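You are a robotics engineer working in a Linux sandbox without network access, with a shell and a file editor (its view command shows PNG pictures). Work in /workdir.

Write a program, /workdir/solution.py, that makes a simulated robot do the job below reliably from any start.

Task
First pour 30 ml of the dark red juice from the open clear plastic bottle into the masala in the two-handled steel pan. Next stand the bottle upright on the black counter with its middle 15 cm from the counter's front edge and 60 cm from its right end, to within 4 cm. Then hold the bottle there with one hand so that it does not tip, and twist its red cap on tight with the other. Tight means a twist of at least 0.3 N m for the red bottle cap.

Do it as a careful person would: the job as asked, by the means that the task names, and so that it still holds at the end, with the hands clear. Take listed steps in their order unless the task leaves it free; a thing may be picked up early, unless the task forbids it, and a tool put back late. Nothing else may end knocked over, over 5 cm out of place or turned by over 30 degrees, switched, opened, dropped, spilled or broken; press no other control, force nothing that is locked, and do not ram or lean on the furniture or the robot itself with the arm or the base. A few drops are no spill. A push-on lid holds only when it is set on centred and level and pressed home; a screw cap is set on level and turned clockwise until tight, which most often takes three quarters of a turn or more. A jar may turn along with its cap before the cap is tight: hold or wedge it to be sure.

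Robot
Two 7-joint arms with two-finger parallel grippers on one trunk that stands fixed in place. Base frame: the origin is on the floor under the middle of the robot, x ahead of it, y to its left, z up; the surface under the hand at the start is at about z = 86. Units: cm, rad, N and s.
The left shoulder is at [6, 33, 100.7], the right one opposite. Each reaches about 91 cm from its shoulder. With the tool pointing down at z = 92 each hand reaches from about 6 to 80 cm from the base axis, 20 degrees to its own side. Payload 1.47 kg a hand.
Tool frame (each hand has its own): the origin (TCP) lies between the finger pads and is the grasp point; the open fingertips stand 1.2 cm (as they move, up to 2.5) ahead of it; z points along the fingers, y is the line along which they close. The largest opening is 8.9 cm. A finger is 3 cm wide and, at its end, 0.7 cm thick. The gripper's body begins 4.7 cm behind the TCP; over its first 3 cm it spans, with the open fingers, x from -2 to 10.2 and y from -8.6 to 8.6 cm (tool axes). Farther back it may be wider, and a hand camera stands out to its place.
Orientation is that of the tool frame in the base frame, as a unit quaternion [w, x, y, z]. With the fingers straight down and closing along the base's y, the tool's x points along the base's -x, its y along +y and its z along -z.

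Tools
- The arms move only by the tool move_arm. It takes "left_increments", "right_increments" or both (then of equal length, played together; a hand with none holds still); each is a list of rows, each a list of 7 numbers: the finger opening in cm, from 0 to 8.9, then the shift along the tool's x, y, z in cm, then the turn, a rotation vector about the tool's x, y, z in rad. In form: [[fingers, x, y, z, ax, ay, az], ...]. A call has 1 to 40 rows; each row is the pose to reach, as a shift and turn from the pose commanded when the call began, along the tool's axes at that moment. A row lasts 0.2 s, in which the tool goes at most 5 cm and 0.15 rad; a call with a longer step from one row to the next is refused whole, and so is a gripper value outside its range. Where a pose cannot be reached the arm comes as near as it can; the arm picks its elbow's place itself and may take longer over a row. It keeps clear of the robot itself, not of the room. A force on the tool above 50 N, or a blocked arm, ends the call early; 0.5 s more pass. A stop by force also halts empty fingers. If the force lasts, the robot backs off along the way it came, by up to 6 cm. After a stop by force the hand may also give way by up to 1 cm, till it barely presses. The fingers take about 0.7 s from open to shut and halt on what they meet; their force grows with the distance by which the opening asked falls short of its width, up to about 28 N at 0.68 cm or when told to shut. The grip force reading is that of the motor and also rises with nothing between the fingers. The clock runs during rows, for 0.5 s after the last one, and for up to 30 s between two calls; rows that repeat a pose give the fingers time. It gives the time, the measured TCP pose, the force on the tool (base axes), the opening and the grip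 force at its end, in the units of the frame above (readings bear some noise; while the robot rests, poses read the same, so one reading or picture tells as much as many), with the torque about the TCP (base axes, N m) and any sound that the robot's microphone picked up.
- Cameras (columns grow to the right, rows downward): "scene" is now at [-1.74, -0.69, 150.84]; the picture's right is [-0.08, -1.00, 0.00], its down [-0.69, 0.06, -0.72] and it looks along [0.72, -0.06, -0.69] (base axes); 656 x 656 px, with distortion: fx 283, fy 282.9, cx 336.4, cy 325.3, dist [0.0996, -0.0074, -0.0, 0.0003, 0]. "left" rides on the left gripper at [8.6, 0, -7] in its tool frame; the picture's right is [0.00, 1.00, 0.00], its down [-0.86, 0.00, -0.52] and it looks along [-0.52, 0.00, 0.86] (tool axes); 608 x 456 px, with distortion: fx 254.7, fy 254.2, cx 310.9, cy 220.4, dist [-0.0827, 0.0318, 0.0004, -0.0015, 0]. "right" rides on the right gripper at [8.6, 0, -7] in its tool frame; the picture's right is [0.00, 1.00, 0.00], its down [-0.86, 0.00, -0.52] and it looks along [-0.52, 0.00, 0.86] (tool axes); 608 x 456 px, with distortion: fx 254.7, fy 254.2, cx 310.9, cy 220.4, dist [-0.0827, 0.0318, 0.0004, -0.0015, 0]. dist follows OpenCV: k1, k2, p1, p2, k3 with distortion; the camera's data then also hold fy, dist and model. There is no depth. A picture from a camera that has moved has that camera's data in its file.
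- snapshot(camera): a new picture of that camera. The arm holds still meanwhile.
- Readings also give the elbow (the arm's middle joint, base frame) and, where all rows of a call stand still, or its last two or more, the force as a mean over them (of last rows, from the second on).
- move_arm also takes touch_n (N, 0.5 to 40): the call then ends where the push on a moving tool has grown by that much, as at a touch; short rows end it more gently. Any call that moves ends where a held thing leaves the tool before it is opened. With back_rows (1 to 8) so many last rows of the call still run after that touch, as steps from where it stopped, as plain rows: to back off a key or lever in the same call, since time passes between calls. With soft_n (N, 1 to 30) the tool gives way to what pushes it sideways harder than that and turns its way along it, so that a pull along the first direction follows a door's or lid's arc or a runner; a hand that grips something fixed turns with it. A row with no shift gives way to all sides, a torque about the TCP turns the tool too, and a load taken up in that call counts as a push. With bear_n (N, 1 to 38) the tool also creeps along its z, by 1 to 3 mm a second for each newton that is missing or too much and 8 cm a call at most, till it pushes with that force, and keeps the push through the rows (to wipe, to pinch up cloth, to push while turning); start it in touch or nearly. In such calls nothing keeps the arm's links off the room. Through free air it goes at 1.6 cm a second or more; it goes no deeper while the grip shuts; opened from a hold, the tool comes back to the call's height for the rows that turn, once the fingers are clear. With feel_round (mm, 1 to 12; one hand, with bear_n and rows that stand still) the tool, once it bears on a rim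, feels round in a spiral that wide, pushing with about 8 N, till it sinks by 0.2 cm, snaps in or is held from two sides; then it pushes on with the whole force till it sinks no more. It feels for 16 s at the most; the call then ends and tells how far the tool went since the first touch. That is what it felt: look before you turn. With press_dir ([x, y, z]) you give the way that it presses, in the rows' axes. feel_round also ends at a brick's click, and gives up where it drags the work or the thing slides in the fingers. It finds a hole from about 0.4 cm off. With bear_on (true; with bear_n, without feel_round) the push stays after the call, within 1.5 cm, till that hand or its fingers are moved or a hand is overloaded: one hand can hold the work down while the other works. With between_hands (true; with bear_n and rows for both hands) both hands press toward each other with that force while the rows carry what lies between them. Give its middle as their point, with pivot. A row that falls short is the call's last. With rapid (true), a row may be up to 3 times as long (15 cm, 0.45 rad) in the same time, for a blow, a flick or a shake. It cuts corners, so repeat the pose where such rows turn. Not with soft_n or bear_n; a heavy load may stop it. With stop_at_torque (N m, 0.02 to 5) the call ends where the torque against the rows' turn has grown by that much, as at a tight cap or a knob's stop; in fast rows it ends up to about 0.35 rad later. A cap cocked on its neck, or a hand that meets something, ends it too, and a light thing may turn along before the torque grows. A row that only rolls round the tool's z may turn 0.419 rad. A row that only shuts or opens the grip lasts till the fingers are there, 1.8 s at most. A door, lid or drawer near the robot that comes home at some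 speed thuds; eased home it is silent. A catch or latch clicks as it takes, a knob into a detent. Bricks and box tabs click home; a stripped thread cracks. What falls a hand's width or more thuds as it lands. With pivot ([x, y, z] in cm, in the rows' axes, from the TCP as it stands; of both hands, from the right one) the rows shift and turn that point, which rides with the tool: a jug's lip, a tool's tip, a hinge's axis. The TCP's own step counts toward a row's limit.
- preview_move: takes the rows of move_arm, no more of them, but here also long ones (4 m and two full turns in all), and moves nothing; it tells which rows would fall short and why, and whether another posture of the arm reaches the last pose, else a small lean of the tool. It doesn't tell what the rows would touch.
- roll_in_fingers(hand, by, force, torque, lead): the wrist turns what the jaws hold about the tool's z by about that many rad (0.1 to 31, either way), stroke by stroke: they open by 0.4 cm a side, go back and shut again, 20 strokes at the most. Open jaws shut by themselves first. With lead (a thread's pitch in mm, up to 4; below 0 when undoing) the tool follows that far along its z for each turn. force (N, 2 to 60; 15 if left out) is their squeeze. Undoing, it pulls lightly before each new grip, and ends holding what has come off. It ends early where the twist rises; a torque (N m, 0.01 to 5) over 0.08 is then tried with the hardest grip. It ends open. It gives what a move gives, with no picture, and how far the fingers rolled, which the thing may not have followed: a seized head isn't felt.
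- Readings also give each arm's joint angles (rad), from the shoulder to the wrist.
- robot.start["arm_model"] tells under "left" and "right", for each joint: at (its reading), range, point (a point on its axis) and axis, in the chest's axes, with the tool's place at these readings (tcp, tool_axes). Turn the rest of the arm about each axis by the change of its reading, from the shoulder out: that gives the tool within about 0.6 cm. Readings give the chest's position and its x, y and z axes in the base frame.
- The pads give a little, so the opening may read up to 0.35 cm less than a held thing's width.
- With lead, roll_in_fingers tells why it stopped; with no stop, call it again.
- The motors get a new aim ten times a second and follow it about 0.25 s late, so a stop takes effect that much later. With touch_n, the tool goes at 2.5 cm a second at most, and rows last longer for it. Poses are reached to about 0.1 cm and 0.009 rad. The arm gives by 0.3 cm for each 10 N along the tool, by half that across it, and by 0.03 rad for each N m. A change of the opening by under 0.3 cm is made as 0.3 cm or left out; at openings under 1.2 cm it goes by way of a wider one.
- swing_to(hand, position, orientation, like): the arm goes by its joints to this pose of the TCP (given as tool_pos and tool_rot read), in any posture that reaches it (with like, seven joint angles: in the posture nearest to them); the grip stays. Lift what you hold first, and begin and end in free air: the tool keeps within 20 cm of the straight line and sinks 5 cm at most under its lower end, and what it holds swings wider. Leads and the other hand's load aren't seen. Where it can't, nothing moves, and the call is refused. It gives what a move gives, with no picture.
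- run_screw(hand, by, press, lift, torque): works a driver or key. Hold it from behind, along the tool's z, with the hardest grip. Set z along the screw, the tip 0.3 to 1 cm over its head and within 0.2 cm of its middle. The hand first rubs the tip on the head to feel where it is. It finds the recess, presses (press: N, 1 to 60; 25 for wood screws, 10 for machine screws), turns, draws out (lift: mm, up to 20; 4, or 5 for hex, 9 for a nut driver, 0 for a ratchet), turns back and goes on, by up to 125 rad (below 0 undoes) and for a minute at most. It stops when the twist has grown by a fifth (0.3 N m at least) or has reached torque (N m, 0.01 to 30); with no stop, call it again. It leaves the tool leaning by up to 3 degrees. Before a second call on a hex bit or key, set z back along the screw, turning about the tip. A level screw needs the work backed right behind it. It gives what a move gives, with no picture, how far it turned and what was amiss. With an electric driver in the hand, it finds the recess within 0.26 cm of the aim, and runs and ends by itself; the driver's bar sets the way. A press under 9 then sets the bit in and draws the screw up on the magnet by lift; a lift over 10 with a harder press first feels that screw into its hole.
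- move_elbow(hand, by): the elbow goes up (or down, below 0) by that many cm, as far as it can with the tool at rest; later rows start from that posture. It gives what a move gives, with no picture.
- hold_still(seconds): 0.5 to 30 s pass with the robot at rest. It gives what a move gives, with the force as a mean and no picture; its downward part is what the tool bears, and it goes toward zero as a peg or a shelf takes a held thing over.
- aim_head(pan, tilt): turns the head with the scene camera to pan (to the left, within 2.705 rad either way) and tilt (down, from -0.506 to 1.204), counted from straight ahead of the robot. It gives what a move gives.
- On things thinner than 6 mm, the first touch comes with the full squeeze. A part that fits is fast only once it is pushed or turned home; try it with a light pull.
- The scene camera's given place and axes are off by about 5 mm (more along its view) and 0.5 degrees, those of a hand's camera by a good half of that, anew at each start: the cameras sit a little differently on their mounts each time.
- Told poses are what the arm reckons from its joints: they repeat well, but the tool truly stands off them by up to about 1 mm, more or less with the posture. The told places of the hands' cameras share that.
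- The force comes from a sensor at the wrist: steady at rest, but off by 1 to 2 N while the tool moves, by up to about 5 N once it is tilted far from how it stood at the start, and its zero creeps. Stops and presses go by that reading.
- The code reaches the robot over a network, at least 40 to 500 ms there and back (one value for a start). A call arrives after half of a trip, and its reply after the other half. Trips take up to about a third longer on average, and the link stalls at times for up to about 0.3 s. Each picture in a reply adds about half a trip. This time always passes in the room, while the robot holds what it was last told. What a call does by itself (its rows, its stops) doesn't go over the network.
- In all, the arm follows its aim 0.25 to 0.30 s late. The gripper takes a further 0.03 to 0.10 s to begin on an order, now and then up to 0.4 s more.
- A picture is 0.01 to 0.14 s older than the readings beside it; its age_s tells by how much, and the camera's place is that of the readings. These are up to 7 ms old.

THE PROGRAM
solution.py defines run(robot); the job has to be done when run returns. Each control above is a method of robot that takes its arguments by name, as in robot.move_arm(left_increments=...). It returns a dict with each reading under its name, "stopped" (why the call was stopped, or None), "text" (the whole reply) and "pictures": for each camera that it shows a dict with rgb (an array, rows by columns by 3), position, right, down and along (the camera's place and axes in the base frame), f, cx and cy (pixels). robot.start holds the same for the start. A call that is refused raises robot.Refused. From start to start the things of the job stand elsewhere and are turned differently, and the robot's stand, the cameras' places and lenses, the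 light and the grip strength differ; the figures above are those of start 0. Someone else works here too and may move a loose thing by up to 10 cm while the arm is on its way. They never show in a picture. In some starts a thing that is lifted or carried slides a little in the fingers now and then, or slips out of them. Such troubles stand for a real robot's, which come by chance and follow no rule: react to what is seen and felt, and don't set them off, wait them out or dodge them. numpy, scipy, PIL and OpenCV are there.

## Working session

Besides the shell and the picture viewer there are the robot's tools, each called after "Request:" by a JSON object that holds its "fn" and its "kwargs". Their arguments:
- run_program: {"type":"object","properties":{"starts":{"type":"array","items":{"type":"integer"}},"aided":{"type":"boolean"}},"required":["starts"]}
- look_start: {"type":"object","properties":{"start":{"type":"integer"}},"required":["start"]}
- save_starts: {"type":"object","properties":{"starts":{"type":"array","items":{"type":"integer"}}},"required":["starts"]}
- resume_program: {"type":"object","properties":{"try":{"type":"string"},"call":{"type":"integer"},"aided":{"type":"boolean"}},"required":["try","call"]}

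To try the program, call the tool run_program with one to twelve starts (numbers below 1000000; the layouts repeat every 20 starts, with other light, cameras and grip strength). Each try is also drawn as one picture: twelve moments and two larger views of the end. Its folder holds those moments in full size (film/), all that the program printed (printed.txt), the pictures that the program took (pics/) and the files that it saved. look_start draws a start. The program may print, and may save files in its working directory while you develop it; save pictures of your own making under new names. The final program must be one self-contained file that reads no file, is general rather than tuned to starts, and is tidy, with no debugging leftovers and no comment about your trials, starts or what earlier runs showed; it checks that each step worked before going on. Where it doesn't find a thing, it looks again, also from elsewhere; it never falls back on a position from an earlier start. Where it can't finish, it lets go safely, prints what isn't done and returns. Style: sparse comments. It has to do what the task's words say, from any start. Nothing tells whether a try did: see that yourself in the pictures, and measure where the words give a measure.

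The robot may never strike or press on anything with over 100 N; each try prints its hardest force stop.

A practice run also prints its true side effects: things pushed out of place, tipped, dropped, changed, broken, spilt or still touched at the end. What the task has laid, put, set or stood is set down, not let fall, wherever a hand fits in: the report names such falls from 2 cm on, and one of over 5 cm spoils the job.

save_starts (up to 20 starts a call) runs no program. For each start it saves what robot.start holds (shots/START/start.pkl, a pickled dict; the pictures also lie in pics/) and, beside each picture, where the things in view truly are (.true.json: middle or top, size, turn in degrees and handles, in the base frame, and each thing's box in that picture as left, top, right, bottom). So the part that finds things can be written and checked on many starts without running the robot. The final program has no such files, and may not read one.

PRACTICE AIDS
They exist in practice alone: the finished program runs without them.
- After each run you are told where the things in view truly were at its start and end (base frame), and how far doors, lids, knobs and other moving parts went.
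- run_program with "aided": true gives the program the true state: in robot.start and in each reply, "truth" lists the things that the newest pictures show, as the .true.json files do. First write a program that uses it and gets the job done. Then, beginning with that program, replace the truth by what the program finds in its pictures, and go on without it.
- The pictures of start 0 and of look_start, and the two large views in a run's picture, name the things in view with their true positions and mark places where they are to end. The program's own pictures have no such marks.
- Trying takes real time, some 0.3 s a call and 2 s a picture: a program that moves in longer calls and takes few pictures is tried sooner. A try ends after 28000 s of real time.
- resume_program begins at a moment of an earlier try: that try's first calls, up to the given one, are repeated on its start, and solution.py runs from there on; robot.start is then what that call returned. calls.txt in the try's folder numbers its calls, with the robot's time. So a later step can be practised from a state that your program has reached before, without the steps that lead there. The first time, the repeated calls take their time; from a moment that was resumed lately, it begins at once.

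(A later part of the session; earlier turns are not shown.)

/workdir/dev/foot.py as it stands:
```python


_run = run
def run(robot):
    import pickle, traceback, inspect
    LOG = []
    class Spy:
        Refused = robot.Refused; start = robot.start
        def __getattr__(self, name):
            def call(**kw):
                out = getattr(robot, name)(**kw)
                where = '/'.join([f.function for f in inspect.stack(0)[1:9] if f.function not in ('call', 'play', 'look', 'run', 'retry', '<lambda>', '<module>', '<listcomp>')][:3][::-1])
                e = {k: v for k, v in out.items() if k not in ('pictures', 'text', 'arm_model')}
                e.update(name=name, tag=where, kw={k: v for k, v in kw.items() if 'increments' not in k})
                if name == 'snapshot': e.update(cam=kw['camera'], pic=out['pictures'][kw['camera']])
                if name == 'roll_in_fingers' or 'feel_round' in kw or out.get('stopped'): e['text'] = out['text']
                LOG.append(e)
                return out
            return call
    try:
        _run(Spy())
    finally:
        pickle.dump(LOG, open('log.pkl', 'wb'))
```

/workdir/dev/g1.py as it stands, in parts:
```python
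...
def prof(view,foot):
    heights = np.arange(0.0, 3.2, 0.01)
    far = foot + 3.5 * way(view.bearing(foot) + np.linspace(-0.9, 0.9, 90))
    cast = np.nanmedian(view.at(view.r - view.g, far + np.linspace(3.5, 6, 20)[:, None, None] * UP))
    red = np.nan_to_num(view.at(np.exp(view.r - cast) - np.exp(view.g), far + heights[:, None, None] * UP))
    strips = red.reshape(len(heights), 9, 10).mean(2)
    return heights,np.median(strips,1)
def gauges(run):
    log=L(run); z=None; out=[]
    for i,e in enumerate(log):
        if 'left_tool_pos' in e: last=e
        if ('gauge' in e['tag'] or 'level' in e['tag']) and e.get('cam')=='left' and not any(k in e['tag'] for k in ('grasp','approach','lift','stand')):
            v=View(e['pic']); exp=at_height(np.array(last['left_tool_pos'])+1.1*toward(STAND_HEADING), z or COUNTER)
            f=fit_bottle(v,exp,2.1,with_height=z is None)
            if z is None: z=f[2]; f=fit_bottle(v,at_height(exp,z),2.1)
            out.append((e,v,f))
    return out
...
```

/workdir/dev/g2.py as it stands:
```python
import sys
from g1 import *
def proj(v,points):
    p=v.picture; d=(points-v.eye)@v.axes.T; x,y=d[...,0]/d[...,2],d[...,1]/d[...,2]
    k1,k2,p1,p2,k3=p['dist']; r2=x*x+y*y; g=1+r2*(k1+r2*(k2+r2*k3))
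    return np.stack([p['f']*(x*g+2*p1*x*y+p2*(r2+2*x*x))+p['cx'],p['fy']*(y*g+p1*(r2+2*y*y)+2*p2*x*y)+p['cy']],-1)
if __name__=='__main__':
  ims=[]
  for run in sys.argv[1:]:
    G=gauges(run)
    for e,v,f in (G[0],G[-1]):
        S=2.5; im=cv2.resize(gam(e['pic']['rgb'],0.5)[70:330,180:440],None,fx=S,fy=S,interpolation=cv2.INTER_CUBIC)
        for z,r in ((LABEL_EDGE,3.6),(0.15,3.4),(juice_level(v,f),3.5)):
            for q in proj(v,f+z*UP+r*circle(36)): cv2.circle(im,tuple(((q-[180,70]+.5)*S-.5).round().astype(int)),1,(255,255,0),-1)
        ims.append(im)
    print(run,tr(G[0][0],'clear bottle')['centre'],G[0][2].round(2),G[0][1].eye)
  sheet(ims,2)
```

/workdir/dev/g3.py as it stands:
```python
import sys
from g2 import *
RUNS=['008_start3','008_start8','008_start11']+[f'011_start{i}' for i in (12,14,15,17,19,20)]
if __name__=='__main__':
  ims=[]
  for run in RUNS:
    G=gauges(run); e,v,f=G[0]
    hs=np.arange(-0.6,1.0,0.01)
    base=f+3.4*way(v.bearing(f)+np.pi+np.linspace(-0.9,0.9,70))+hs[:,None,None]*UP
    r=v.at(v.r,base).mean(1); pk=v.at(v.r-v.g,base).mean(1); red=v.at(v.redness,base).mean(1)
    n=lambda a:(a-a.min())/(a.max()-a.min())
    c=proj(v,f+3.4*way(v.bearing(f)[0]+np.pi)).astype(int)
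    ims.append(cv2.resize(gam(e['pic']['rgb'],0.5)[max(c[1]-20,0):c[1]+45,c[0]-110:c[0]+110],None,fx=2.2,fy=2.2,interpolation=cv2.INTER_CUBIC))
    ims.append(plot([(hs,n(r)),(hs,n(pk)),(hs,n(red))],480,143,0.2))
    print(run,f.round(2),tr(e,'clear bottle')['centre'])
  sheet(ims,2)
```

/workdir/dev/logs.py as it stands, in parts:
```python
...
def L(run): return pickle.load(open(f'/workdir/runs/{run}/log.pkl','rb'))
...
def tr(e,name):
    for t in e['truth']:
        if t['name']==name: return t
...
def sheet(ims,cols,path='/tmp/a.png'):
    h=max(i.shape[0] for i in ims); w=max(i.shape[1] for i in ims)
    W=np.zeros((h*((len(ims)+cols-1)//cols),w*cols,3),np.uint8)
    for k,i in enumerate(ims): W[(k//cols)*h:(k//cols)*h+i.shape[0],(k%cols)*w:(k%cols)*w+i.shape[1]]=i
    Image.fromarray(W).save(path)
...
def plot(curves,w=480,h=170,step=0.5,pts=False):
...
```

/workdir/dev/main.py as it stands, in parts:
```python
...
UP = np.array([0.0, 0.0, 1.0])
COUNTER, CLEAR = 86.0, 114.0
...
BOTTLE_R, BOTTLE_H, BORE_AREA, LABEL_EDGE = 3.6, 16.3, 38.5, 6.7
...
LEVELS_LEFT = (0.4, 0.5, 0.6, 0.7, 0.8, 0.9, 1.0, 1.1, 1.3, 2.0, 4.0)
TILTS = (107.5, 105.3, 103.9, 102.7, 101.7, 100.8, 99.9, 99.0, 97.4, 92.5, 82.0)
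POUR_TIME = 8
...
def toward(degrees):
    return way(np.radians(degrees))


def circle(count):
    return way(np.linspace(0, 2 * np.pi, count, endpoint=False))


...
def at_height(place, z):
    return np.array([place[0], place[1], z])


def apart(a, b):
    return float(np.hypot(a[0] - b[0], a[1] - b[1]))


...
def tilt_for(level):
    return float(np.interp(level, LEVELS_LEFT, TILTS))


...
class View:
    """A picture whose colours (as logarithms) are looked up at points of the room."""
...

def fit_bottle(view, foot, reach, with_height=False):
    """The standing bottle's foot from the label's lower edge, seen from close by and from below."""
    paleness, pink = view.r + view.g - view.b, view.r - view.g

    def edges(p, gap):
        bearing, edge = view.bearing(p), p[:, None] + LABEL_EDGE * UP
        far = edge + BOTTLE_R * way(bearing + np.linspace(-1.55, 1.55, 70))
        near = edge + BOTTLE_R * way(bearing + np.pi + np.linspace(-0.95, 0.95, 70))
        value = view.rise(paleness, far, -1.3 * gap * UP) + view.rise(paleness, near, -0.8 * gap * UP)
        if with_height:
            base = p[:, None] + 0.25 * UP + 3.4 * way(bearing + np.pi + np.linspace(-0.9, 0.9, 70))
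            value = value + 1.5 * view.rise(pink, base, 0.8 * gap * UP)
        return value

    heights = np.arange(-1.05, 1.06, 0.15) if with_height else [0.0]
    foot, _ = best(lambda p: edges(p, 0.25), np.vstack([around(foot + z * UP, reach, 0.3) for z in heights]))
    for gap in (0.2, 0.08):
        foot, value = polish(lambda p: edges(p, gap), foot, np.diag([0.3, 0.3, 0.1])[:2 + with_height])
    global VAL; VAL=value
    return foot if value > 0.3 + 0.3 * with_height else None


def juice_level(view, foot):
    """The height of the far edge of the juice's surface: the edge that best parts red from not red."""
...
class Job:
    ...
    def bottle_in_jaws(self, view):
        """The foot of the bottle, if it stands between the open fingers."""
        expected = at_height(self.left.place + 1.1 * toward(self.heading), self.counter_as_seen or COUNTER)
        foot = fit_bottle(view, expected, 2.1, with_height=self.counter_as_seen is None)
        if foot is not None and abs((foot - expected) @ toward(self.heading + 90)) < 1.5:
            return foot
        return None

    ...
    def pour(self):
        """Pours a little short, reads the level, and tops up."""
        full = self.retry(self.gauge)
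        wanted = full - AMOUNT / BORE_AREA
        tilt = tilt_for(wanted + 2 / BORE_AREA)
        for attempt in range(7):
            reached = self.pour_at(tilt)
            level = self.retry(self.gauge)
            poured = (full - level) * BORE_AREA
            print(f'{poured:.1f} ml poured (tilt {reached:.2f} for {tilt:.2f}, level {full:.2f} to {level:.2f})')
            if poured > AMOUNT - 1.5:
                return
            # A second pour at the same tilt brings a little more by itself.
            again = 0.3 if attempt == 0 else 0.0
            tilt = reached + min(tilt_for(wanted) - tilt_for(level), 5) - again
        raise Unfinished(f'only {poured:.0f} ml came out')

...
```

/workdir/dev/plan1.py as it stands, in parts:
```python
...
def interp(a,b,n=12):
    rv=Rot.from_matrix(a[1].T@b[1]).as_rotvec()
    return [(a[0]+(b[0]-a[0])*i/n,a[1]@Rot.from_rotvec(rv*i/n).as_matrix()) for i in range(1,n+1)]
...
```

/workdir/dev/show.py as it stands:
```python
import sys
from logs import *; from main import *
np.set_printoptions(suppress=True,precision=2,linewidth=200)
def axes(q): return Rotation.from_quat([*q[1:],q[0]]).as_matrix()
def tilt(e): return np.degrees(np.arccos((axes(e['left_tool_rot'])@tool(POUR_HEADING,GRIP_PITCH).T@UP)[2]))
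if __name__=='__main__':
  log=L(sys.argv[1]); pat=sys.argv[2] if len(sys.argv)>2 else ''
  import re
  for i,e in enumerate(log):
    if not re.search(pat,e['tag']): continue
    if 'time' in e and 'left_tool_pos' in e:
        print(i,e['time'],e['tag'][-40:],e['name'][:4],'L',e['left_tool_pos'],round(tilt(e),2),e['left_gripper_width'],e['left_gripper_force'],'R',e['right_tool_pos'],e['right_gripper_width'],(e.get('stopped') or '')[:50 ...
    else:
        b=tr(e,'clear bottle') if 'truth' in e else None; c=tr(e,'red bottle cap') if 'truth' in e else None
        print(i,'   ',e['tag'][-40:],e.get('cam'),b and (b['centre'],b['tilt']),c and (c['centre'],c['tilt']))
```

```bash
cd /workdir/dev; cat > ev.py <<'E'
import sys,glob,os
from logs import *
from scipy.spatial.transform import Rotation
def ax(q): return Rotation.from_quat([*q[1:],q[0]]).as_matrix()
for p in sorted(glob.glob(f'/workdir/runs/{sys.argv[1]}*')):
    run=os.path.basename(p); log=L(run); prev={}; out=[]
    for i,e in enumerate(log):
        if 'left_tool_pos' in e: last=e
        if 'truth' not in e or 'pic' not in e: continue
        for t in e['truth']:
            c=np.array(t.get('centre',t.get('top',[0,0,0]))); n=t['name']
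            if n in prev and np.linalg.norm(c-prev[n])>0.35: out.append(f"{i}:{n.split()[-1]}{np.round(c-prev[n],1).tolist()}")
            prev[n]=c
    print(run,' '.join(out))
E
python ev.py 011; python ev.py 008
cat > g5.py <<'E'
from g3 import *
import main
for run in RUNS:
    log=L(run); o=[]
    for i,e in enumerate(log):
        if 'left_tool_pos' in e: last=e
        if e.get('cam')=='left' and e['tag'].endswith('approach_bottle'):
            t=at_height(tr(e,'clear bottle')['centre'],86); P=np.array(last['left_tool_pos'])
            h=np.interp(t[0],[36,52],[-90,-55]); ex=at_height(P+1.1*toward(h),P[2]-8.7)
            v=View(e['pic']); fit_bottle(v,ex,2.1,True); a=main.VAL; fit_bottle(v,ex,2.1); o.append((round(apart(ex,t)),round(a,2),round(main.VAL,2)))
    print(run,*[f'{d}:{a},{b}' for d,a,b in o])
E
python g5.py
```

```text
011_start12 26:bottle[10.0, -3.8, 0.0] 26:steak[4.1, -7.2, 0.1] 35:bottle[26.3, 9.7, 15.2] 35:steak[-4.1, 7.2, -0.1] 47:bottle[-26.4, -9.7, -15.2] 47:steak[4.1, -7.2, 0.1] 67:cap[0.7, -6.0, 23.3] 77:bottle[0.2, -12.9, 0.0] 81:cap[-0.1, 20.0, -3.0] 83:cap[-0.3, 0.6, 0.0] 90:cap[0.1, -0.2, -5.1]
011_start14 27:bottle[6.5, 3.1, 0.0] 36:bottle[25.8, 8.3, 15.3] 36:steak[4.1, -7.2, 0.1] 36:steak[-4.1, 7.2, -0.1] 48:bottle[-26.0, -7.7, -15.3] 68:cap[1.1, -5.3, 23.3] 78:bottle[0.1, -13.3, 0.0] 82:cap[0.2, 20.0, -3.0] 84:cap[-0.4, 0.6, 0.1] 92:cap[0.1, -0.2, -5.1] 96:cap[-0.1, 0.0, -0.4]
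011_start15 11:steak[4.1, -7.2, 0.1] 13:steak[-4.1, 7.2, -0.1] 13:steak[4.1, -7.2, 0.1] 15:steak[-4.1, 7.2, -0.1] 26:bottle[-5.6, -0.6, 0.0] 35:bottle[26.7, 8.0, 15.2] 35:steak[4.1, -7.2, 0.1] 35:steak[-4.1, 7.2, -0.1] 47:bottle[-26.8, -8.1, -15.2] 56:steak[4.1, -7.2, 0.1] 67:cap[1.0, -5.7, 22.4] 77:bottle[0.1, -12.8, 0.0] 81:cap[0.0, 20.1, -3.0] 88:cap[-0.1, 0.0, -4.1] 92:cap[0.0, 0.1, -0.4]
011_start17 26:bottle[11.6, 16.3, 0.0] 35:bottle[27.3, 9.2, 15.2] 35:steak[-4.1, 7.2, -0.1] 48:bottle[-27.3, -9.2, -15.2] 57:bottle[27.3, 9.0, 15.0] 57:steak[4.1, -7.2, 0.1] 57:steak[-4.1, 7.2, -0.1] 69:bottle[-27.3, -9.2, -15.0] 89:cap[1.3, -5.4, 23.3] 99:bottle[-0.1, -12.8, 0.0] 103:cap[0.3, 20.0, -3.0] 111:cap[0.0, 0.3, -5.1] 115:cap[0.0, 0.0, -0.4]
011_start19 26:bottle[8.7, 17.2, 0.0] 35:bottle[29.3, 9.8, 15.1] 35:steak[-4.1, 7.2, -0.1] 47:bottle[-29.4, -9.8, -15.1] 67:cap[1.6, -5.1, 23.2] 77:bottle[0.0, -12.9, 0.0] 81:cap[0.2, 19.8, -2.9] 83:cap[-0.1, 0.4, -0.1] 91:cap[-0.1, 0.1, -5.0] 95:cap[0.0, 0.0, -0.4]
011_start20 11:steak[4.1, -7.2, 0.1] 26:bottle[6.5, 0.9, 0.0] 35:bottle[26.5, 8.4, 15.0] 35:steak[-4.1, 7.2, -0.1] 48:bottle[-26.7, -7.9, -15.0] 57:steak[4.1, -7.2, 0.1] 68:cap[0.9, -5.1, 23.3] 78:bottle[0.2, -13.5, 0.0] 82:bottle[0.4, -0.1, 0.1] 82:cap[0.2, 19.8, -3.0] 84:cap[-0.3, 1.0, 0.0] 91:cap[0.1, -0.1, -5.0] 95:cap[0.0, 0.0, -0.4]
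008_start11 11:steak[4.1, -7.2, 0.1] 25:bottle[1.3, 3.6, 0.0] 34:bottle[26.6, 8.8, 15.3] 34:steak[-4.1, 7.2, -0.1] 45:bottle[-26.6, -8.8, -15.3] 54:bottle[26.4, 8.9, 15.1] 54:steak[4.1, -7.2, 0.1] 54:steak[-4.1, 7.2, -0.1] 65:bottle[-26.4, -8.9, -15.1] 84:cap[1.4, -5.1, 23.3] 94:bottle[-0.1, -12.6, 0.0] 99:cap[0.0, 19.9, -3.0]
008_start3 9:steak[4.1, -7.2, 0.1] 11:steak[-4.1, 7.2, -0.1] 11:steak[4.1, -7.2, 0.1] 13:steak[-4.1, 7.2, -0.1] 13:steak[4.1, -7.2, 0.1] 15:steak[-4.1, 7.2, -0.1] 25:bottle[-5.1, -6.8, 0.0] 34:bottle[26.5, 11.6, 15.1] 34:steak[4.1, -7.2, 0.1] 34:steak[-4.1, 7.2, -0.1] 46:bottle[-26.4, -12.0, -15.1] 55:bottle[26.4, 12.0, 15.1] 55:steak[4.1, -7.2, 0.1] 55:steak[-4.1, 7.2, -0.1] 55:steak[9.1, -12.8, -0.1] 67:bottle[-26.6, -11.3, -15.1] 82:cap[0.4, -0.2, 0.0] 86:cap[0.8, -6.3, 23.3] 96:bottle[-0.3, -12.8, 0.0] 101:cap[0.4, 20.1, -3.1] 103:cap[0.1, -0.4, 0.1]
008_start8 25:bottle[2.5, 2.8, 0.0] 34:bottle[27.4, 10.3, 15.3] 34:steak[4.1, -7.2, 0.1] 34:steak[-4.1, 7.2, -0.1] 45:bottle[-27.3, -10.3, -15.3] 45:steak[4.1, -7.2, 0.1] 54:bottle[27.3, 10.2, 15.2] 54:steak[-4.1, 7.2, -0.1] 65:bottle[-27.3, -10.3, -15.2] 65:steak[4.1, -7.2, 0.1] 84:cap[0.9, -5.8, 22.3] 94:bottle[-0.1, -12.5, 0.0] 99:cap[0.0, 20.3, -3.0] 101:cap[-0.2, 0.6, 0.1]
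008_start3 25:0.26,0.12 16:0.16,0.12 7:0.36,0.14 1:1.15,0.86
008_start8 24:0.18,0.12 15:0.18,0.1 6:0.36,0.08 1:1.03,0.69
008_start11 24:0.25,0.11 16:0.16,0.13 7:0.38,0.09 0:1.16,0.42
011_start12 24:0.28,0.17 14:0.27,0.05 6:0.34,0.21 0:1.24,0.43
011_start14 23:0.21,0.14 14:0.22,0.07 6:0.47,0.44 1:1.19,0.65
011_start15 23:0.26,0.19 15:0.16,0.12 6:0.37,0.18 0:1.12,0.76
011_start17 24:0.18,0.11 15:0.15,0.09 7:0.35,0.12 1:1.15,0.98
011_start19 24:0.22,0.18 15:0.16,0.11 8:0.38,0.13 0:1.12,0.86
011_start20 24:0.25,0.12 14:0.17,0.16 6:0.26,0.1 0:1.21,0.84
```

```bash
cd /workdir/dev; python - <<'E'
s=open('main.py').read()
def rep(a,b):
    global s
    assert s.count(a)==1,(s.count(a),a)
    s=s.replace(a,b)
rep("    global VAL; VAL=value\n    return foot if value > 0.3 + 0.3 * with_height else None","    return foot if value > least else None")
rep("def fit_bottle(view, foot, reach, with_height=False):","def fit_bottle(view, foot, reach, with_height, least=0.45):")
rep("""        expected = at_height(self.left.place + 1.1 * toward(self.heading), self.counter_as_seen or COUNTER)
        foot = fit_bottle(view, expected, 2.1, with_height=self.counter_as_seen is None)
""","""        expected = at_height(self.left.place + 1.1 * toward(self.heading), self.counter_as_seen or COUNTER)
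        with_height = self.counter_as_seen is None
        foot = fit_bottle(view, expected, 2.1, with_height, least=0.7 if with_height else 0.45)
""")
rep("TILTS = (107.5, 105.3, 103.9, 102.7, 101.7, 100.8, 99.9, 99.0, 97.4, 92.5, 82.0)","TILTS = (107.0, 104.9, 103.4, 102.3, 101.4, 100.5, 99.6, 98.7, 97.1, 92.2, 82.0)")
rep("tilt = tilt_for(wanted + 2 / BORE_AREA)","tilt = tilt_for(wanted + 1 / BORE_AREA)")
open('main.py','w').write(s)
s=open('g1.py').read().replace("2.1,with_height=z is None","2.1,z is None").replace("at_height(exp,z),2.1)","at_height(exp,z),2.1,False)"); open('g1.py','w').write(s)
s=open('foot.py').read()
open('foot.py','w').write(s)
E
cat main.py foot.py > ../solution.py; python -c "import main"
```

```text
(no output)
```

Request:
{"fn": "run_program", "kwargs": {"starts": [101,202,303,404,505,606,707,808,909,1010,1111,1212]}}

```text
start 101: the program ran to its end; ended at 176 s after 102 calls; force stops 0; side effects: none; picture: runs/012_start101/film.png
truly, at the start (base frame, cm): clear bottle middle [44.1, 11.9, 94.1], turned -38.0 degrees; kadai pan middle [72.4, 26.0, 90.8], turned -90.0 degrees; granite counter top [43.0, 25.0, 86.0], turned -90.0 degrees; red bottle cap middle [43.0, -12.0, 86.9], turned -90.0 degrees; garam masala cup middle [63.5, -0.8, 88.5], turned -90.0 degrees; cumin cup middle [61.3, 5.0, 88.5], turned -90.0 degrees; spice box lid middle [62.6, -20.1, 87.4], turned -90.0 degrees
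truly, at the end (base frame, cm): clear bottle middle [44.1, 1.7, 94.1], turned -25.0 degrees; kadai pan middle [72.4, 26.0, 90.8], turned -90.0 degrees; granite counter top [43.0, 25.0, 86.0], turned -90.0 degrees; red bottle cap middle [44.1, 1.7, 101.8], turned -45.0 degrees; cumin cup middle [61.3, 5.0, 88.5], turned -90.0 degrees; mustard cup middle [65.2, 9.9, 88.5], turned -90.0 degrees; garam masala cup middle [63.5, -0.8, 88.5], turned -90.0 degrees; chilli cup middle [67.4, 4.1, 88.5], turned -90.0 degrees; round spice box middle [67.4, 4.1, 89.0], turned -90.0 degrees; cucumber middle [61.6, -38.7, 87.7], turned -83.0 degrees; coriander cup middle [71.3, 8.9, 88.5], turned -90.0 degrees; spice box lid middle [62.6, -20.1, 87.4], turned -90.0 degrees; black pepper cup middle [69.6, -1.7, 88.4], turned -90.0 degrees; spice spoon middle [73.7, 1.9, 90.7], turned -110.0 degrees; turmeric cup middle [73.5, 3.1, 88.5], turned -90.0 degrees
31.8 ml poured (tilt 101.10 for 100.98, level 1.60 to 0.78)
turned 5.93 True [ 44.11261615   1.71138337 102.10652535] [ 44.02778483   1.61667237 101.72658959]

start 202: the program ran to its end; ended at 213 s after 102 calls; force stops 0; side effects: none; picture: runs/012_start202/film.png
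truly, at the start (base frame, cm): clear bottle middle [37.6, 4.4, 94.1], turned 154.0 degrees; kadai pan middle [77.4, 21.0, 90.8], turned -90.0 degrees; granite counter top [48.0, 20.0, 86.0], turned -90.0 degrees; red bottle cap middle [48.0, -17.0, 86.9], turned -90.0 degrees
truly, at the end (base frame, cm): clear bottle middle [48.8, -2.3, 94.1], turned 169.0 degrees; kadai pan middle [77.4, 21.0, 90.8], turned -90.0 degrees; granite counter top [48.0, 20.0, 86.0], turned -90.0 degrees; red bottle cap middle [48.8, -2.3, 101.8], turned -47.0 degrees; cumin cup middle [66.3, 0.0, 88.5], turned -90.0 degrees; mustard cup middle [70.2, 4.9, 88.5], turned -90.0 degrees; garam masala cup middle [68.5, -5.8, 88.5], turned -90.0 degrees; chilli cup middle [72.4, -0.9, 88.5], turned -90.0 degrees; round spice box middle [72.4, -0.9, 89.0], turned -90.0 degrees; coriander cup middle [76.3, 3.9, 88.5], turned -90.0 degrees; black pepper cup middle [74.6, -6.7, 88.4], turned -90.0 degrees; spice spoon middle [78.7, -3.1, 90.7], turned -110.0 degrees; spice box lid middle [67.6, -25.1, 87.4], turned -90.0 degrees; cucumber middle [66.6, -43.7, 87.7], turned -83.0 degrees; turmeric cup middle [78.5, -1.9, 88.5], turned -90.0 degrees
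30.2 ml poured (tilt 100.90 for 100.93, level 1.60 to 0.82)
turned 6.09 True [ 49.01569622  -2.26234852 102.0897889 ] [ 48.89040335  -2.10303699 101.71232125]

start 303: the program ran to its end; ended at 247 s after 147 calls; force stops 0; side effects: none; picture: runs/012_start303/film.png
truly, at the start (base frame, cm): clear bottle middle [45.0, 10.6, 94.1], turned 173.0 degrees; kadai pan middle [67.4, 16.0, 90.8], turned -90.0 degrees; granite counter top [38.0, 15.0, 86.0], turned -90.0 degrees; red bottle cap middle [38.0, -22.0, 86.9], turned -90.0 degrees; cumin cup middle [56.3, -5.0, 88.5], turned -90.0 degrees; garam masala cup middle [58.5, -10.8, 88.5], turned -90.0 degrees; spice box lid middle [57.6, -30.1, 87.4], turned -90.0 degrees; chilli cup middle [62.4, -5.9, 88.5], turned -90.0 degrees; round spice box middle [62.4, -5.9, 89.0], turned -90.0 degrees; mustard cup middle [60.2, -0.1, 88.5], turned -90.0 degrees; black pepper cup middle [64.6, -11.7, 88.4], turned -90.0 degrees; spice spoon middle [68.7, -8.1, 90.7], turned -110.0 degrees
truly, at the end (base frame, cm): clear bottle middle [39.5, -8.0, 94.1], turned 172.0 degrees; kadai pan middle [67.4, 16.0, 90.8], turned -90.0 degrees; granite counter top [38.0, 15.0, 86.0], turned -90.0 degrees; red bottle cap middle [39.5, -8.0, 101.8], turned -44.0 degrees; cumin cup middle [56.3, -5.0, 88.5], turned -90.0 degrees; mustard cup middle [60.2, -0.1, 88.5], turned -90.0 degrees; garam masala cup middle [58.5, -10.8, 88.5], turned -90.0 degrees; spice box lid middle [57.6, -30.1, 87.4], turned -90.0 degrees; chilli cup middle [62.4, -5.9, 88.5], turned -90.0 degrees; round spice box middle [62.4, -5.9, 89.0], turned -90.0 degrees; cucumber middle [56.6, -48.7, 87.7], turned -83.0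 degrees; coriander cup middle [66.3, -1.1, 88.5], turned -90.0 degrees; black pepper cup middle [64.6, -11.8, 88.4], turned -90.0 degrees; spice spoon middle [68.7, -8.2, 90.7], turned -110.0 degrees; turmeric cup middle [68.5, -6.9, 88.5], turned -90.0 degrees; yellow bottle cap middle [82.3, -27.0, 105.7], turned -15.0 degrees
27.5 ml poured (tilt 101.85 for 101.97, level 1.49 to 0.78)
28.1 ml poured (tilt 102.07 for 102.12, level 1.49 to 0.76)
29.1 ml poured (tilt 102.59 for 102.51, level 1.49 to 0.73)
turned 6.13 True [ 39.59764726  -8.03866923 102.08110159] [ 39.29094981  -8.13034139 101.72697929]

start 404: the program ran to its end; ended at 179 s after 107 calls; force stops 0; side effects: none; picture: runs/012_start404/film.png
truly, at the start (base frame, cm): clear bottle middle [36.7, -7.2, 94.1], turned -88.0 degrees; kadai pan middle [77.4, 16.0, 90.8], turned -90.0 degrees; granite counter top [48.0, 15.0, 86.0], turned -90.0 degrees; red bottle cap middle [48.0, -22.0, 86.9], turned -90.0 degrees; cumin cup middle [66.3, -5.0, 88.5], turned -90.0 degrees; mustard cup middle [70.2, -0.1, 88.5], turned -90.0 degrees
truly, at the end (base frame, cm): clear bottle middle [49.0, -7.4, 94.1], turned -56.0 degrees; kadai pan middle [77.4, 16.0, 90.8], turned -90.0 degrees; granite counter top [48.0, 15.0, 86.0], turned -90.0 degrees; red bottle cap middle [49.0, -7.4, 101.8], turned -39.0 degrees; cumin cup middle [66.3, -5.0, 88.5], turned -90.0 degrees; mustard cup middle [70.2, -0.1, 88.5], turned -90.0 degrees; garam masala cup middle [68.5, -10.8, 88.5], turned -90.0 degrees; chilli cup middle [72.4, -5.9, 88.5], turned -90.0 degrees; round spice box middle [72.4, -5.9, 89.0], turned -90.0 degrees; coriander cup middle [76.3, -1.1, 88.5], turned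 -90.0 degrees; black pepper cup middle [74.6, -11.7, 88.4], turned -90.0 degrees; spice spoon middle [78.7, -8.1, 90.7], turned -110.0 degrees; spice box lid middle [67.6, -30.1, 87.4], turned -90.0 degrees; turmeric cup middle [78.5, -6.9, 88.5], turned -90.0 degrees; cucumber middle [66.6, -48.7, 87.7], turned -83.0 degrees
32.3 ml poured (tilt 101.17 for 101.38, level 1.56 to 0.71)
turned 5.83 True [ 48.91741295  -7.3629059  102.18236795] [ 49.10467927  -7.37670727 101.77140611]

start 505: the program ran to its end; ended at 251 s after 146 calls; force stops 0; side effects: none; picture: runs/012_start505/film.png
truly, at the start (base frame, cm): clear bottle middle [46.4, 6.4, 94.1], turned 71.0 degrees; kadai pan middle [77.4, 16.0, 90.8], turned -90.0 degrees; granite counter top [48.0, 15.0, 86.0], turned -90.0 degrees; red bottle cap middle [48.0, -22.0, 86.9], turned -90.0 degrees
truly, at the end (base frame, cm): clear bottle middle [49.2, -7.8, 94.1], turned 65.0 degrees; kadai pan middle [77.4, 16.0, 90.8], turned -90.0 degrees; granite counter top [48.0, 15.0, 86.0], turned -90.0 degrees; red bottle cap middle [49.2, -7.8, 101.8], turned -45.0 degrees; cumin cup middle [66.3, -5.0, 88.5], turned -90.0 degrees; mustard cup middle [70.2, -0.1, 88.5], turned -90.0 degrees; garam masala cup middle [68.5, -10.8, 88.5], turned -90.0 degrees; chilli cup middle [72.4, -5.9, 88.5], turned -90.0 degrees; round spice box middle [72.4, -5.9, 89.0], turned -90.0 degrees; coriander cup middle [76.3, -1.1, 88.5], turned -90.0 degrees; black pepper cup middle [74.6, -11.7, 88.4], turned -90.0 degrees; spice spoon middle [78.7, -8.1, 90.7], turned -110.0 degrees; spice box lid middle [67.6, -30.1, 87.4], turned -90.0 degrees; turmeric cup middle [78.5, -6.9, 88.5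], turned -90.0 degrees; cucumber middle [66.6, -48.7, 87.7], turned -83.0 degrees
26.2 ml poured (tilt 101.91 for 102.06, level 1.48 to 0.80)
27.7 ml poured (tilt 102.44 for 102.50, level 1.48 to 0.76)
28.7 ml poured (tilt 102.84 for 102.98, level 1.48 to 0.73)
turned 5.81 True [ 49.12095022  -7.83784452 102.15491494] [ 49.14652903  -7.87829948 101.77119014]

start 606: the program ran to its end; ended at 179 s after 106 calls; force stops 0; side effects: none; picture: runs/012_start606/film.png
truly, at the start (base frame, cm): clear bottle middle [51.7, 12.1, 94.1], turned -97.0 degrees; kadai pan middle [72.4, 21.0, 90.8], turned -90.0 degrees; granite counter top [43.0, 20.0, 86.0], turned -90.0 degrees; red bottle cap middle [43.0, -17.0, 86.9], turned -90.0 degrees
truly, at the end (base frame, cm): clear bottle middle [44.2, -2.5, 94.1], turned -115.0 degrees; kadai pan middle [72.4, 21.0, 90.8], turned -90.0 degrees; granite counter top [43.0, 20.0, 86.0], turned -90.0 degrees; red bottle cap middle [44.2, -2.5, 101.8], turned -46.0 degrees; cumin cup middle [61.3, 0.0, 88.5], turned -90.0 degrees; mustard cup middle [65.2, 4.9, 88.5], turned -90.0 degrees; garam masala cup middle [63.5, -5.8, 88.5], turned -90.0 degrees; chilli cup middle [67.4, -0.9, 88.5], turned -90.0 degrees; round spice box middle [67.4, -0.9, 89.0], turned -90.0 degrees; spice box lid middle [62.6, -25.1, 87.4], turned -90.0 degrees; cucumber middle [61.6, -43.7, 87.7], turned -83.0 degrees; coriander cup middle [71.3, 3.9, 88.5], turned -90.0 degrees; black pepper cup middle [69.6, -6.7, 88.4], turned -90.0 degrees; spice spoon middle [73.7, -3.1, 90.7], turned -110.0 degrees; turmeric cup middle [73.5, -1.9, 88.5], turned -90.0 degrees
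30.0 ml poured (tilt 100.99 for 101.16, level 1.58 to 0.80)
turned 6.11 True [ 44.3657961   -2.627889   102.08713729] [ 44.18401875  -2.54680863 101.80127412]

start 707: the program ran to its end; ended at 202 s after 103 calls; force stops 0; side effects: none; picture: runs/012_start707/film.png
truly, at the start (base frame, cm): clear bottle middle [43.2, 11.5, 94.1], turned -127.0 degrees; kadai pan middle [72.4, 26.0, 90.8], turned -90.0 degrees; granite counter top [43.0, 25.0, 86.0], turned -90.0 degrees; red bottle cap middle [43.0, -12.0, 86.9], turned -90.0 degrees; garam masala cup middle [63.5, -0.8, 88.5], turned -90.0 degrees; cumin cup middle [61.3, 5.0, 88.5], turned -90.0 degrees; spice box lid middle [62.6, -20.1, 87.4], turned -90.0 degrees; mustard cup middle [65.2, 9.9, 88.5], turned -90.0 degrees
truly, at the end (base frame, cm): clear bottle middle [44.5, 2.4, 94.1], turned -115.0 degrees; kadai pan middle [72.4, 26.0, 90.8], turned -90.0 degrees; granite counter top [43.0, 25.0, 86.0], turned -90.0 degrees; red bottle cap middle [44.5, 2.4, 101.8], turned -40.0 degrees; cumin cup middle [61.3, 5.0, 88.5], turned -90.0 degrees; mustard cup middle [65.2, 9.9, 88.5], turned -90.0 degrees; garam masala cup middle [63.5, -0.8, 88.5], turned -90.0 degrees; chilli cup middle [67.4, 4.1, 88.5], turned -90.0 degrees; round spice box middle [67.4, 4.1, 89.0], turned -90.0 degrees; cucumber middle [61.6, -38.7, 87.7], turned -83.0 degrees; coriander cup middle [71.3, 8.9, 88.5], turned -90.0 degrees; spice box lid middle [62.6, -20.1, 87.4], turned -90.0 degrees; black pepper cup middle [69.6, -1.7, 88.4], turned -90.0 degrees; spice spoon middle [73.7, 1.9, 90.7], turned -110.0 degrees; turmeric cup middle [73.5, 3.1, 88.5], turned -90.0 degrees
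30.0 ml poured (tilt 101.48 for 101.47, level 1.54 to 0.77)
turned 5.93 True [ 44.29505555   2.38957746 102.04045146] [ 44.2351293    2.45798542 101.68897313]

start 808: the program ran to its end; ended at 258 s after 125 calls; force stops 0; side effects: none; picture: runs/012_start808/film.png
truly, at the start (base frame, cm): clear bottle middle [46.0, 7.8, 94.1], turned -103.0 degrees; kadai pan middle [77.4, 21.0, 90.8], turned -90.0 degrees; granite counter top [48.0, 20.0, 86.0], turned -90.0 degrees; red bottle cap middle [48.0, -17.0, 86.9], turned -90.0 degrees; cumin cup middle [66.3, 0.0, 88.5], turned -90.0 degrees; garam masala cup middle [68.5, -5.8, 88.5], turned -90.0 degrees; spice box lid middle [67.6, -25.1, 87.4], turned -90.0 degrees
truly, at the end (base frame, cm): clear bottle middle [49.2, -2.7, 94.1], turned -115.0 degrees; kadai pan middle [77.4, 21.0, 90.8], turned -90.0 degrees; granite counter top [48.0, 20.0, 86.0], turned -90.0 degrees; red bottle cap middle [49.2, -2.7, 101.8], turned -38.0 degrees; cumin cup middle [66.3, 0.0, 88.5], turned -90.0 degrees; mustard cup middle [70.2, 4.9, 88.5], turned -90.0 degrees; garam masala cup middle [68.5, -5.8, 88.5], turned -90.0 degrees; chilli cup middle [72.4, -0.9, 88.5], turned -90.0 degrees; round spice box middle [72.4, -0.9, 89.0], turned -90.0 degrees; coriander cup middle [76.3, 3.9, 88.5], turned -90.0 degrees; black pepper cup middle [74.6, -6.8, 88.4], turned -90.0 degrees; spice spoon middle [78.7, -3.1, 90.7], turned -110.0 degrees; spice box lid middle [67.6, -25.1, 87.4], turned -90.0 degrees; cucumber middle [66.6, -43.7, 87.7], turned -83.0 degrees; turmeric cup middle [78.5, -1.9, 88.5], turned -90.0 degrees
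26.0 ml poured (tilt 102.79 for 102.94, level 1.40 to 0.72)
30.4 ml poured (tilt 103.57 for 103.60, level 1.40 to 0.60)
turned 6.11 True [ 49.32823637  -2.81203598 102.09563381] [ 49.1140706   -2.63459864 101.72491401]

start 909: the program ran to its end; ended at 255 s after 130 calls; force stops 0; side effects: none; picture: runs/012_start909/film.png
truly, at the start (base frame, cm): clear bottle middle [54.3, 9.8, 94.1], turned -106.0 degrees; kadai pan middle [77.4, 21.0, 90.8], turned -90.0 degrees; granite counter top [48.0, 20.0, 86.0], turned -90.0 degrees; red bottle cap middle [48.0, -17.0, 86.9], turned -90.0 degrees
truly, at the end (base frame, cm): clear bottle middle [48.7, -2.5, 94.1], turned -115.0 degrees; kadai pan middle [77.4, 21.0, 90.8], turned -90.0 degrees; granite counter top [48.0, 20.0, 86.0], turned -90.0 degrees; red bottle cap middle [48.7, -2.5, 101.8], turned 180.0 degrees; cumin cup middle [66.3, 0.0, 88.5], turned -90.0 degrees; mustard cup middle [70.2, 4.9, 88.5], turned -90.0 degrees; garam masala cup middle [68.5, -5.8, 88.5], turned -90.0 degrees; chilli cup middle [72.4, -0.9, 88.5], turned -90.0 degrees; round spice box middle [72.4, -0.9, 89.0], turned -90.0 degrees; coriander cup middle [76.3, 3.9, 88.5], turned -90.0 degrees; black pepper cup middle [74.6, -6.8, 88.4], turned -90.0 degrees; spice spoon middle [78.7, -3.1, 90.7], turned -110.0 degrees; spice box lid middle [67.6, -25.1, 87.4], turned -90.0 degrees; cucumber middle [66.6, -43.7, 87.7], turned -83.0 degrees; turmeric cup middle [78.5, -1.9, 88.5], turned -90.0 degrees
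27.3 ml poured (tilt 99.68 for 99.72, level 1.74 to 1.03)
34.6 ml poured (tilt 100.20 for 100.00, level 1.74 to 0.84)
turned 8.29 True [ 49.07522336  -2.44327965 102.06188543] [ 48.81872139  -2.53989495 101.69827872]

start 1010: the program ran to its end; ended at 179 s after 106 calls; force stops 0; side effects: none; picture: runs/012_start1010/film.png
truly, at the start (base frame, cm): clear bottle middle [33.8, -2.5, 94.1], turned 60.0 degrees; kadai pan middle [72.4, 16.0, 90.8], turned -90.0 degrees; granite counter top [43.0, 15.0, 86.0], turned -90.0 degrees; red bottle cap middle [43.0, -22.0, 86.9], turned -90.0 degrees
truly, at the end (base frame, cm): clear bottle middle [44.8, -8.7, 94.1], turned 84.0 degrees; kadai pan middle [72.4, 16.0, 90.8], turned -90.0 degrees; granite counter top [43.0, 15.0, 86.0], turned -90.0 degrees; red bottle cap middle [44.8, -8.7, 101.8], turned -44.0 degrees; cumin cup middle [61.3, -5.0, 88.5], turned -90.0 degrees; mustard cup middle [65.2, -0.1, 88.5], turned -90.0 degrees; garam masala cup middle [63.5, -10.8, 88.5], turned -90.0 degrees; chilli cup middle [67.4, -5.9, 88.5], turned -90.0 degrees; round spice box middle [67.4, -5.9, 89.0], turned -90.0 degrees; spice box lid middle [62.6, -30.1, 87.4], turned -90.0 degrees; coriander cup middle [71.3, -1.1, 88.5], turned -90.0 degrees; black pepper cup middle [69.6, -11.8, 88.4], turned -90.0 degrees; spice spoon middle [73.7, -8.1, 90.7], turned -110.0 degrees; cucumber middle [61.6, -48.7, 87.7], turned -83.0 degrees; turmeric cup middle [73.5, -6.9, 88.5], turned -90.0 degrees
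29.3 ml poured (tilt 99.79 for 99.72, level 1.74 to 0.98)
turned 5.83 True [ 44.85077157  -8.90179491 102.15791035] [ 45.00060078  -8.83158691 101.7129498 ]

start 1111: the program ran to its end; ended at 239 s after 123 calls; force stops 0; side effects: none; picture: runs/012_start1111/film.png
truly, at the start (base frame, cm): clear bottle middle [43.3, 7.2, 94.1], turned -7.0 degrees; kadai pan middle [72.4, 21.0, 90.8], turned -90.0 degrees; granite counter top [43.0, 20.0, 86.0], turned -90.0 degrees; red bottle cap middle [43.0, -17.0, 86.9], turned -90.0 degrees
truly, at the end (base frame, cm): clear bottle middle [44.2, -3.4, 94.1], turned 5.0 degrees; kadai pan middle [72.4, 21.0, 90.8], turned -90.0 degrees; granite counter top [43.0, 20.0, 86.0], turned -90.0 degrees; red bottle cap middle [44.2, -3.4, 101.7], turned -46.0 degrees; cumin cup middle [61.3, 0.0, 88.5], turned -90.0 degrees; mustard cup middle [65.2, 4.9, 88.5], turned -90.0 degrees; garam masala cup middle [63.5, -5.8, 88.5], turned -90.0 degrees; chilli cup middle [67.4, -0.9, 88.5], turned -90.0 degrees; round spice box middle [67.4, -0.9, 89.0], turned -90.0 degrees; spice box lid middle [62.6, -25.1, 87.4], turned -90.0 degrees; cucumber middle [61.6, -43.7, 87.7], turned -83.0 degrees; coriander cup middle [71.3, 3.9, 88.5], turned -90.0 degrees; black pepper cup middle [69.6, -6.8, 88.4], turned -90.0 degrees; spice spoon middle [73.7, -3.1, 90.7], turned -110.0 degrees; turmeric cup middle [73.5, -1.9, 88.5], turned -90.0 degrees
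26.2 ml poured (tilt 101.83 for 101.74, level 1.52 to 0.83)
32.1 ml poured (tilt 102.32 for 102.42, level 1.52 to 0.68)
turned 6.11 True [ 44.58637123  -3.14731345 102.17099078] [ 44.19517804  -3.32446006 101.7919365 ]

start 1212: the program ran to its end; ended at 184 s after 104 calls; force stops 0; side effects: none; picture: runs/012_start1212/film.png
truly, at the start (base frame, cm): clear bottle middle [38.3, 14.6, 94.1], turned -149.0 degrees; kadai pan middle [77.4, 21.0, 90.8], turned -90.0 degrees; granite counter top [48.0, 20.0, 86.0], turned -90.0 degrees; red bottle cap middle [48.0, -17.0, 86.9], turned -90.0 degrees
truly, at the end (base frame, cm): clear bottle middle [48.1, -2.6, 94.1], turned -145.0 degrees; kadai pan middle [77.4, 21.0, 90.8], turned -90.0 degrees; granite counter top [48.0, 20.0, 86.0], turned -90.0 degrees; red bottle cap middle [48.1, -2.6, 101.8], turned -47.0 degrees; cumin cup middle [66.3, 0.0, 88.5], turned -90.0 degrees; mustard cup middle [70.2, 4.9, 88.5], turned -90.0 degrees; garam masala cup middle [68.5, -5.8, 88.5], turned -90.0 degrees; chilli cup middle [72.4, -0.9, 88.5], turned -90.0 degrees; round spice box middle [72.4, -0.9, 89.0], turned -90.0 degrees; coriander cup middle [76.3, 3.9, 88.5], turned -90.0 degrees; black pepper cup middle [74.6, -6.7, 88.4], turned -90.0 degrees; spice box lid middle [67.6, -25.1, 87.4], turned -90.0 degrees; cucumber middle [66.6, -43.7, 87.7], turned -83.0 degrees; spice spoon middle [78.7, -3.1, 90.7], turned -110.0 degrees; turmeric cup middle [78.5, -1.9, 88.5], turned -90.0 degrees
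30.6 ml poured (tilt 100.70 for 100.71, level 1.63 to 0.83)
turned 6.09 True [ 47.94297995  -2.47181579 102.14139186] [ 47.90130716  -2.65123793 101.80946323]
```

```bash
cd /workdir/dev; cat > p1.py <<'E'
import sys,glob,os
from show import *
from g1 import gauges
for p in sorted(sum([glob.glob(f'/workdir/runs/{a}*') for a in sys.argv[1:]],[])):
    run=os.path.basename(p); log=L(run); G=gauges(run); lv={id(e):juice_level(v,f) for e,v,f in G}; ft={id(e):f for e,v,f in G}
    s=''
    for i,e in enumerate(log):
        if 'left_tool_pos' in e: last=e
        if e['tag'] in('pour/pour_at/move','pour/pour_at/wait') and tilt(e)>50: s+=f" {tilt(e):.2f}"+(f" w{e['left_gripper_width']} f{e['left_gripper_force']} T{e['left_torque']}" if e['tag'].endswith('wait') else '')
        if id(e) in lv and id(log[i+2]) not in lv:
            d=ft[id(e)]-np.array(last['left_tool_pos'])
            s+=f" -> {lv[id(e)]:.2f} (ah {d@toward(-70):.2f} side {d@toward(20):.2f})\n      "
    print(run,s.rstrip())
E
python p1.py 012
```

```text
012_start101  91.39 99.79 100.45 101.10 101.10 w6.16 f12.9 T[0.04, -0.05, 0.01]
012_start1010  89.56 98.80 99.52 99.52 99.79 99.79 w6.2 f15.6 T[-0.1, -0.02, 0.12]
012_start1111  92.27 100.22 101.83 101.83 w6.28 f11.2 T[0.02, 0.04, 0.03] 92.05 101.53 102.32 102.32 w6.2 f9.7 T[0.03, 0.04, 0.07]
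012_start1212  90.74 99.66 100.47 100.70 100.70 w6.12 f11.2 T[-0.06, 0.04, 0.03]
012_start202  90.86 99.71 100.90 100.90 w6.2 f15.0 T[0.05, -0.08, 0.01]
012_start303  91.89 100.51 101.98 101.85 w6.28 f11.9 T[0.12, 0.02, 0.03] 92.38 100.83 102.13 102.07 w6.28 f11.5 T[0.07, 0.01, 0.09] 92.29 101.53 102.34 102.59 102.59 w6.28 f11.9 T[0.08, 0.01, 0.02]
012_start404  91.10 100.47 101.17 101.60 101.22 101.17 101.17 w6.17 f13.6 T[-0.06, -0.01, 0.03]
012_start505  91.81 101.24 101.85 101.85 102.64 101.78 101.91 w6.12 f11.3 T[0.05, 0.03, 0.01] 92.26 101.50 102.44 102.44 w6.12 f11.3 T[0.06, 0.02, -0.01] 93.13 101.53 102.94 102.84 w6.12 f11.1 T[0.09, 0.03, 0.01]
012_start606  91.42 99.94 100.97 101.33 101.41 100.99 100.99 w6.08 f12.1 T[0.14, 0.01, -0.59]
012_start707  91.73 100.43 101.10 101.48 101.48 w6.17 f9.2 T[0.12, 0.02, 0.09]
012_start808  92.99 101.69 102.79 102.79 w6.24 f12.3 T[-0.03, -0.01, -0.07] 93.60 102.00 103.86 103.57 103.57 w6.24 f12.3 T[-0.06, -0.01, -0.06]
012_start909  89.89 98.33 99.68 99.68 w6.12 f11.7 T[0.16, 0.11, 0.72] 89.97 98.87 99.74 100.51 99.74 100.02 100.20 w6.08 f11.8 T[0.16, 0.11, 0.77]
```

```bash
cd /workdir/dev; cat > g6.py <<'E'
from g2 import *
ims=[]
for run in sys.argv[1:]:
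    G=gauges(run)
    print(run,[(f.round(2).tolist(),round(float(juice_level(v,f)),2)) for e,v,f in G])
    for e,v,f in G[1::2][-2:]:
        c=proj(v,f+0.8*UP).astype(int); o=np.array([c[0]-105,c[1]-55]); S=2.4
        im=cv2.resize(gam(e['pic']['rgb'],0.5)[o[1]:o[1]+115,o[0]:o[0]+210],None,fx=S,fy=S,interpolation=cv2.INTER_CUBIC)
        for z,r in ((0.25,3.4),(juice_level(v,f),3.5)):
            for q in proj(v,f+z*UP+r*circle(24)): cv2.circle(im,tuple(((q-o+.5)*S-.5).round().astype(int)),1,(255,255,0),-1)
        ims.append(im)
    ims.append(plot([prof(v,f) for e,v,f in G],480,276))
sheet(ims,3)
E
python g6.py 012_start909 012_start1111 012_start505 012_start303
```

```text
012_start909 [([48.51, 10.72, 86.28], 1.74), ([48.5, 10.72, 86.28], 1.77), ([48.5, 10.72, 86.28], 1.74), ([48.51, 10.72, 86.28], 1.74), ([48.56, 10.73, 86.28], 1.03), ([48.56, 10.73, 86.28], 1.03), ([48.53, 10.65, 86.28], 0.84), ([48.53, 10.65, 86.28], 0.84)]
012_start1111 [([44.15, 9.97, 86.13], 1.51), ([44.14, 9.99, 86.13], 1.52), ([44.09, 10.02, 86.13], 0.83), ([44.09, 10.03, 86.13], 0.84), ([44.1, 9.94, 86.13], 0.68), ([44.1, 9.94, 86.13], 0.68)]
012_start505 [([48.87, 5.64, 86.19], 1.48), ([48.88, 5.63, 86.19], 1.48), ([48.82, 5.63, 86.19], 0.8), ([48.82, 5.64, 86.19], 0.8), ([48.85, 5.58, 86.19], 0.76), ([48.83, 5.58, 86.19], 0.76), ([48.78, 5.59, 86.19], 0.74), ([48.78, 5.6, 86.19], 0.73)]
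012_start303 [([39.75, 5.08, 86.14], 1.49), ([39.75, 5.07, 86.14], 1.49), ([39.85, 5.06, 86.14], 0.78), ([39.88, 5.07, 86.14], 0.77), ([39.67, 5.17, 86.14], 0.76), ([39.67, 5.16, 86.14], 0.76), ([39.75, 5.08, 86.14], 0.73), ([39.76, 5.08, 86.14], 0.74)]
```

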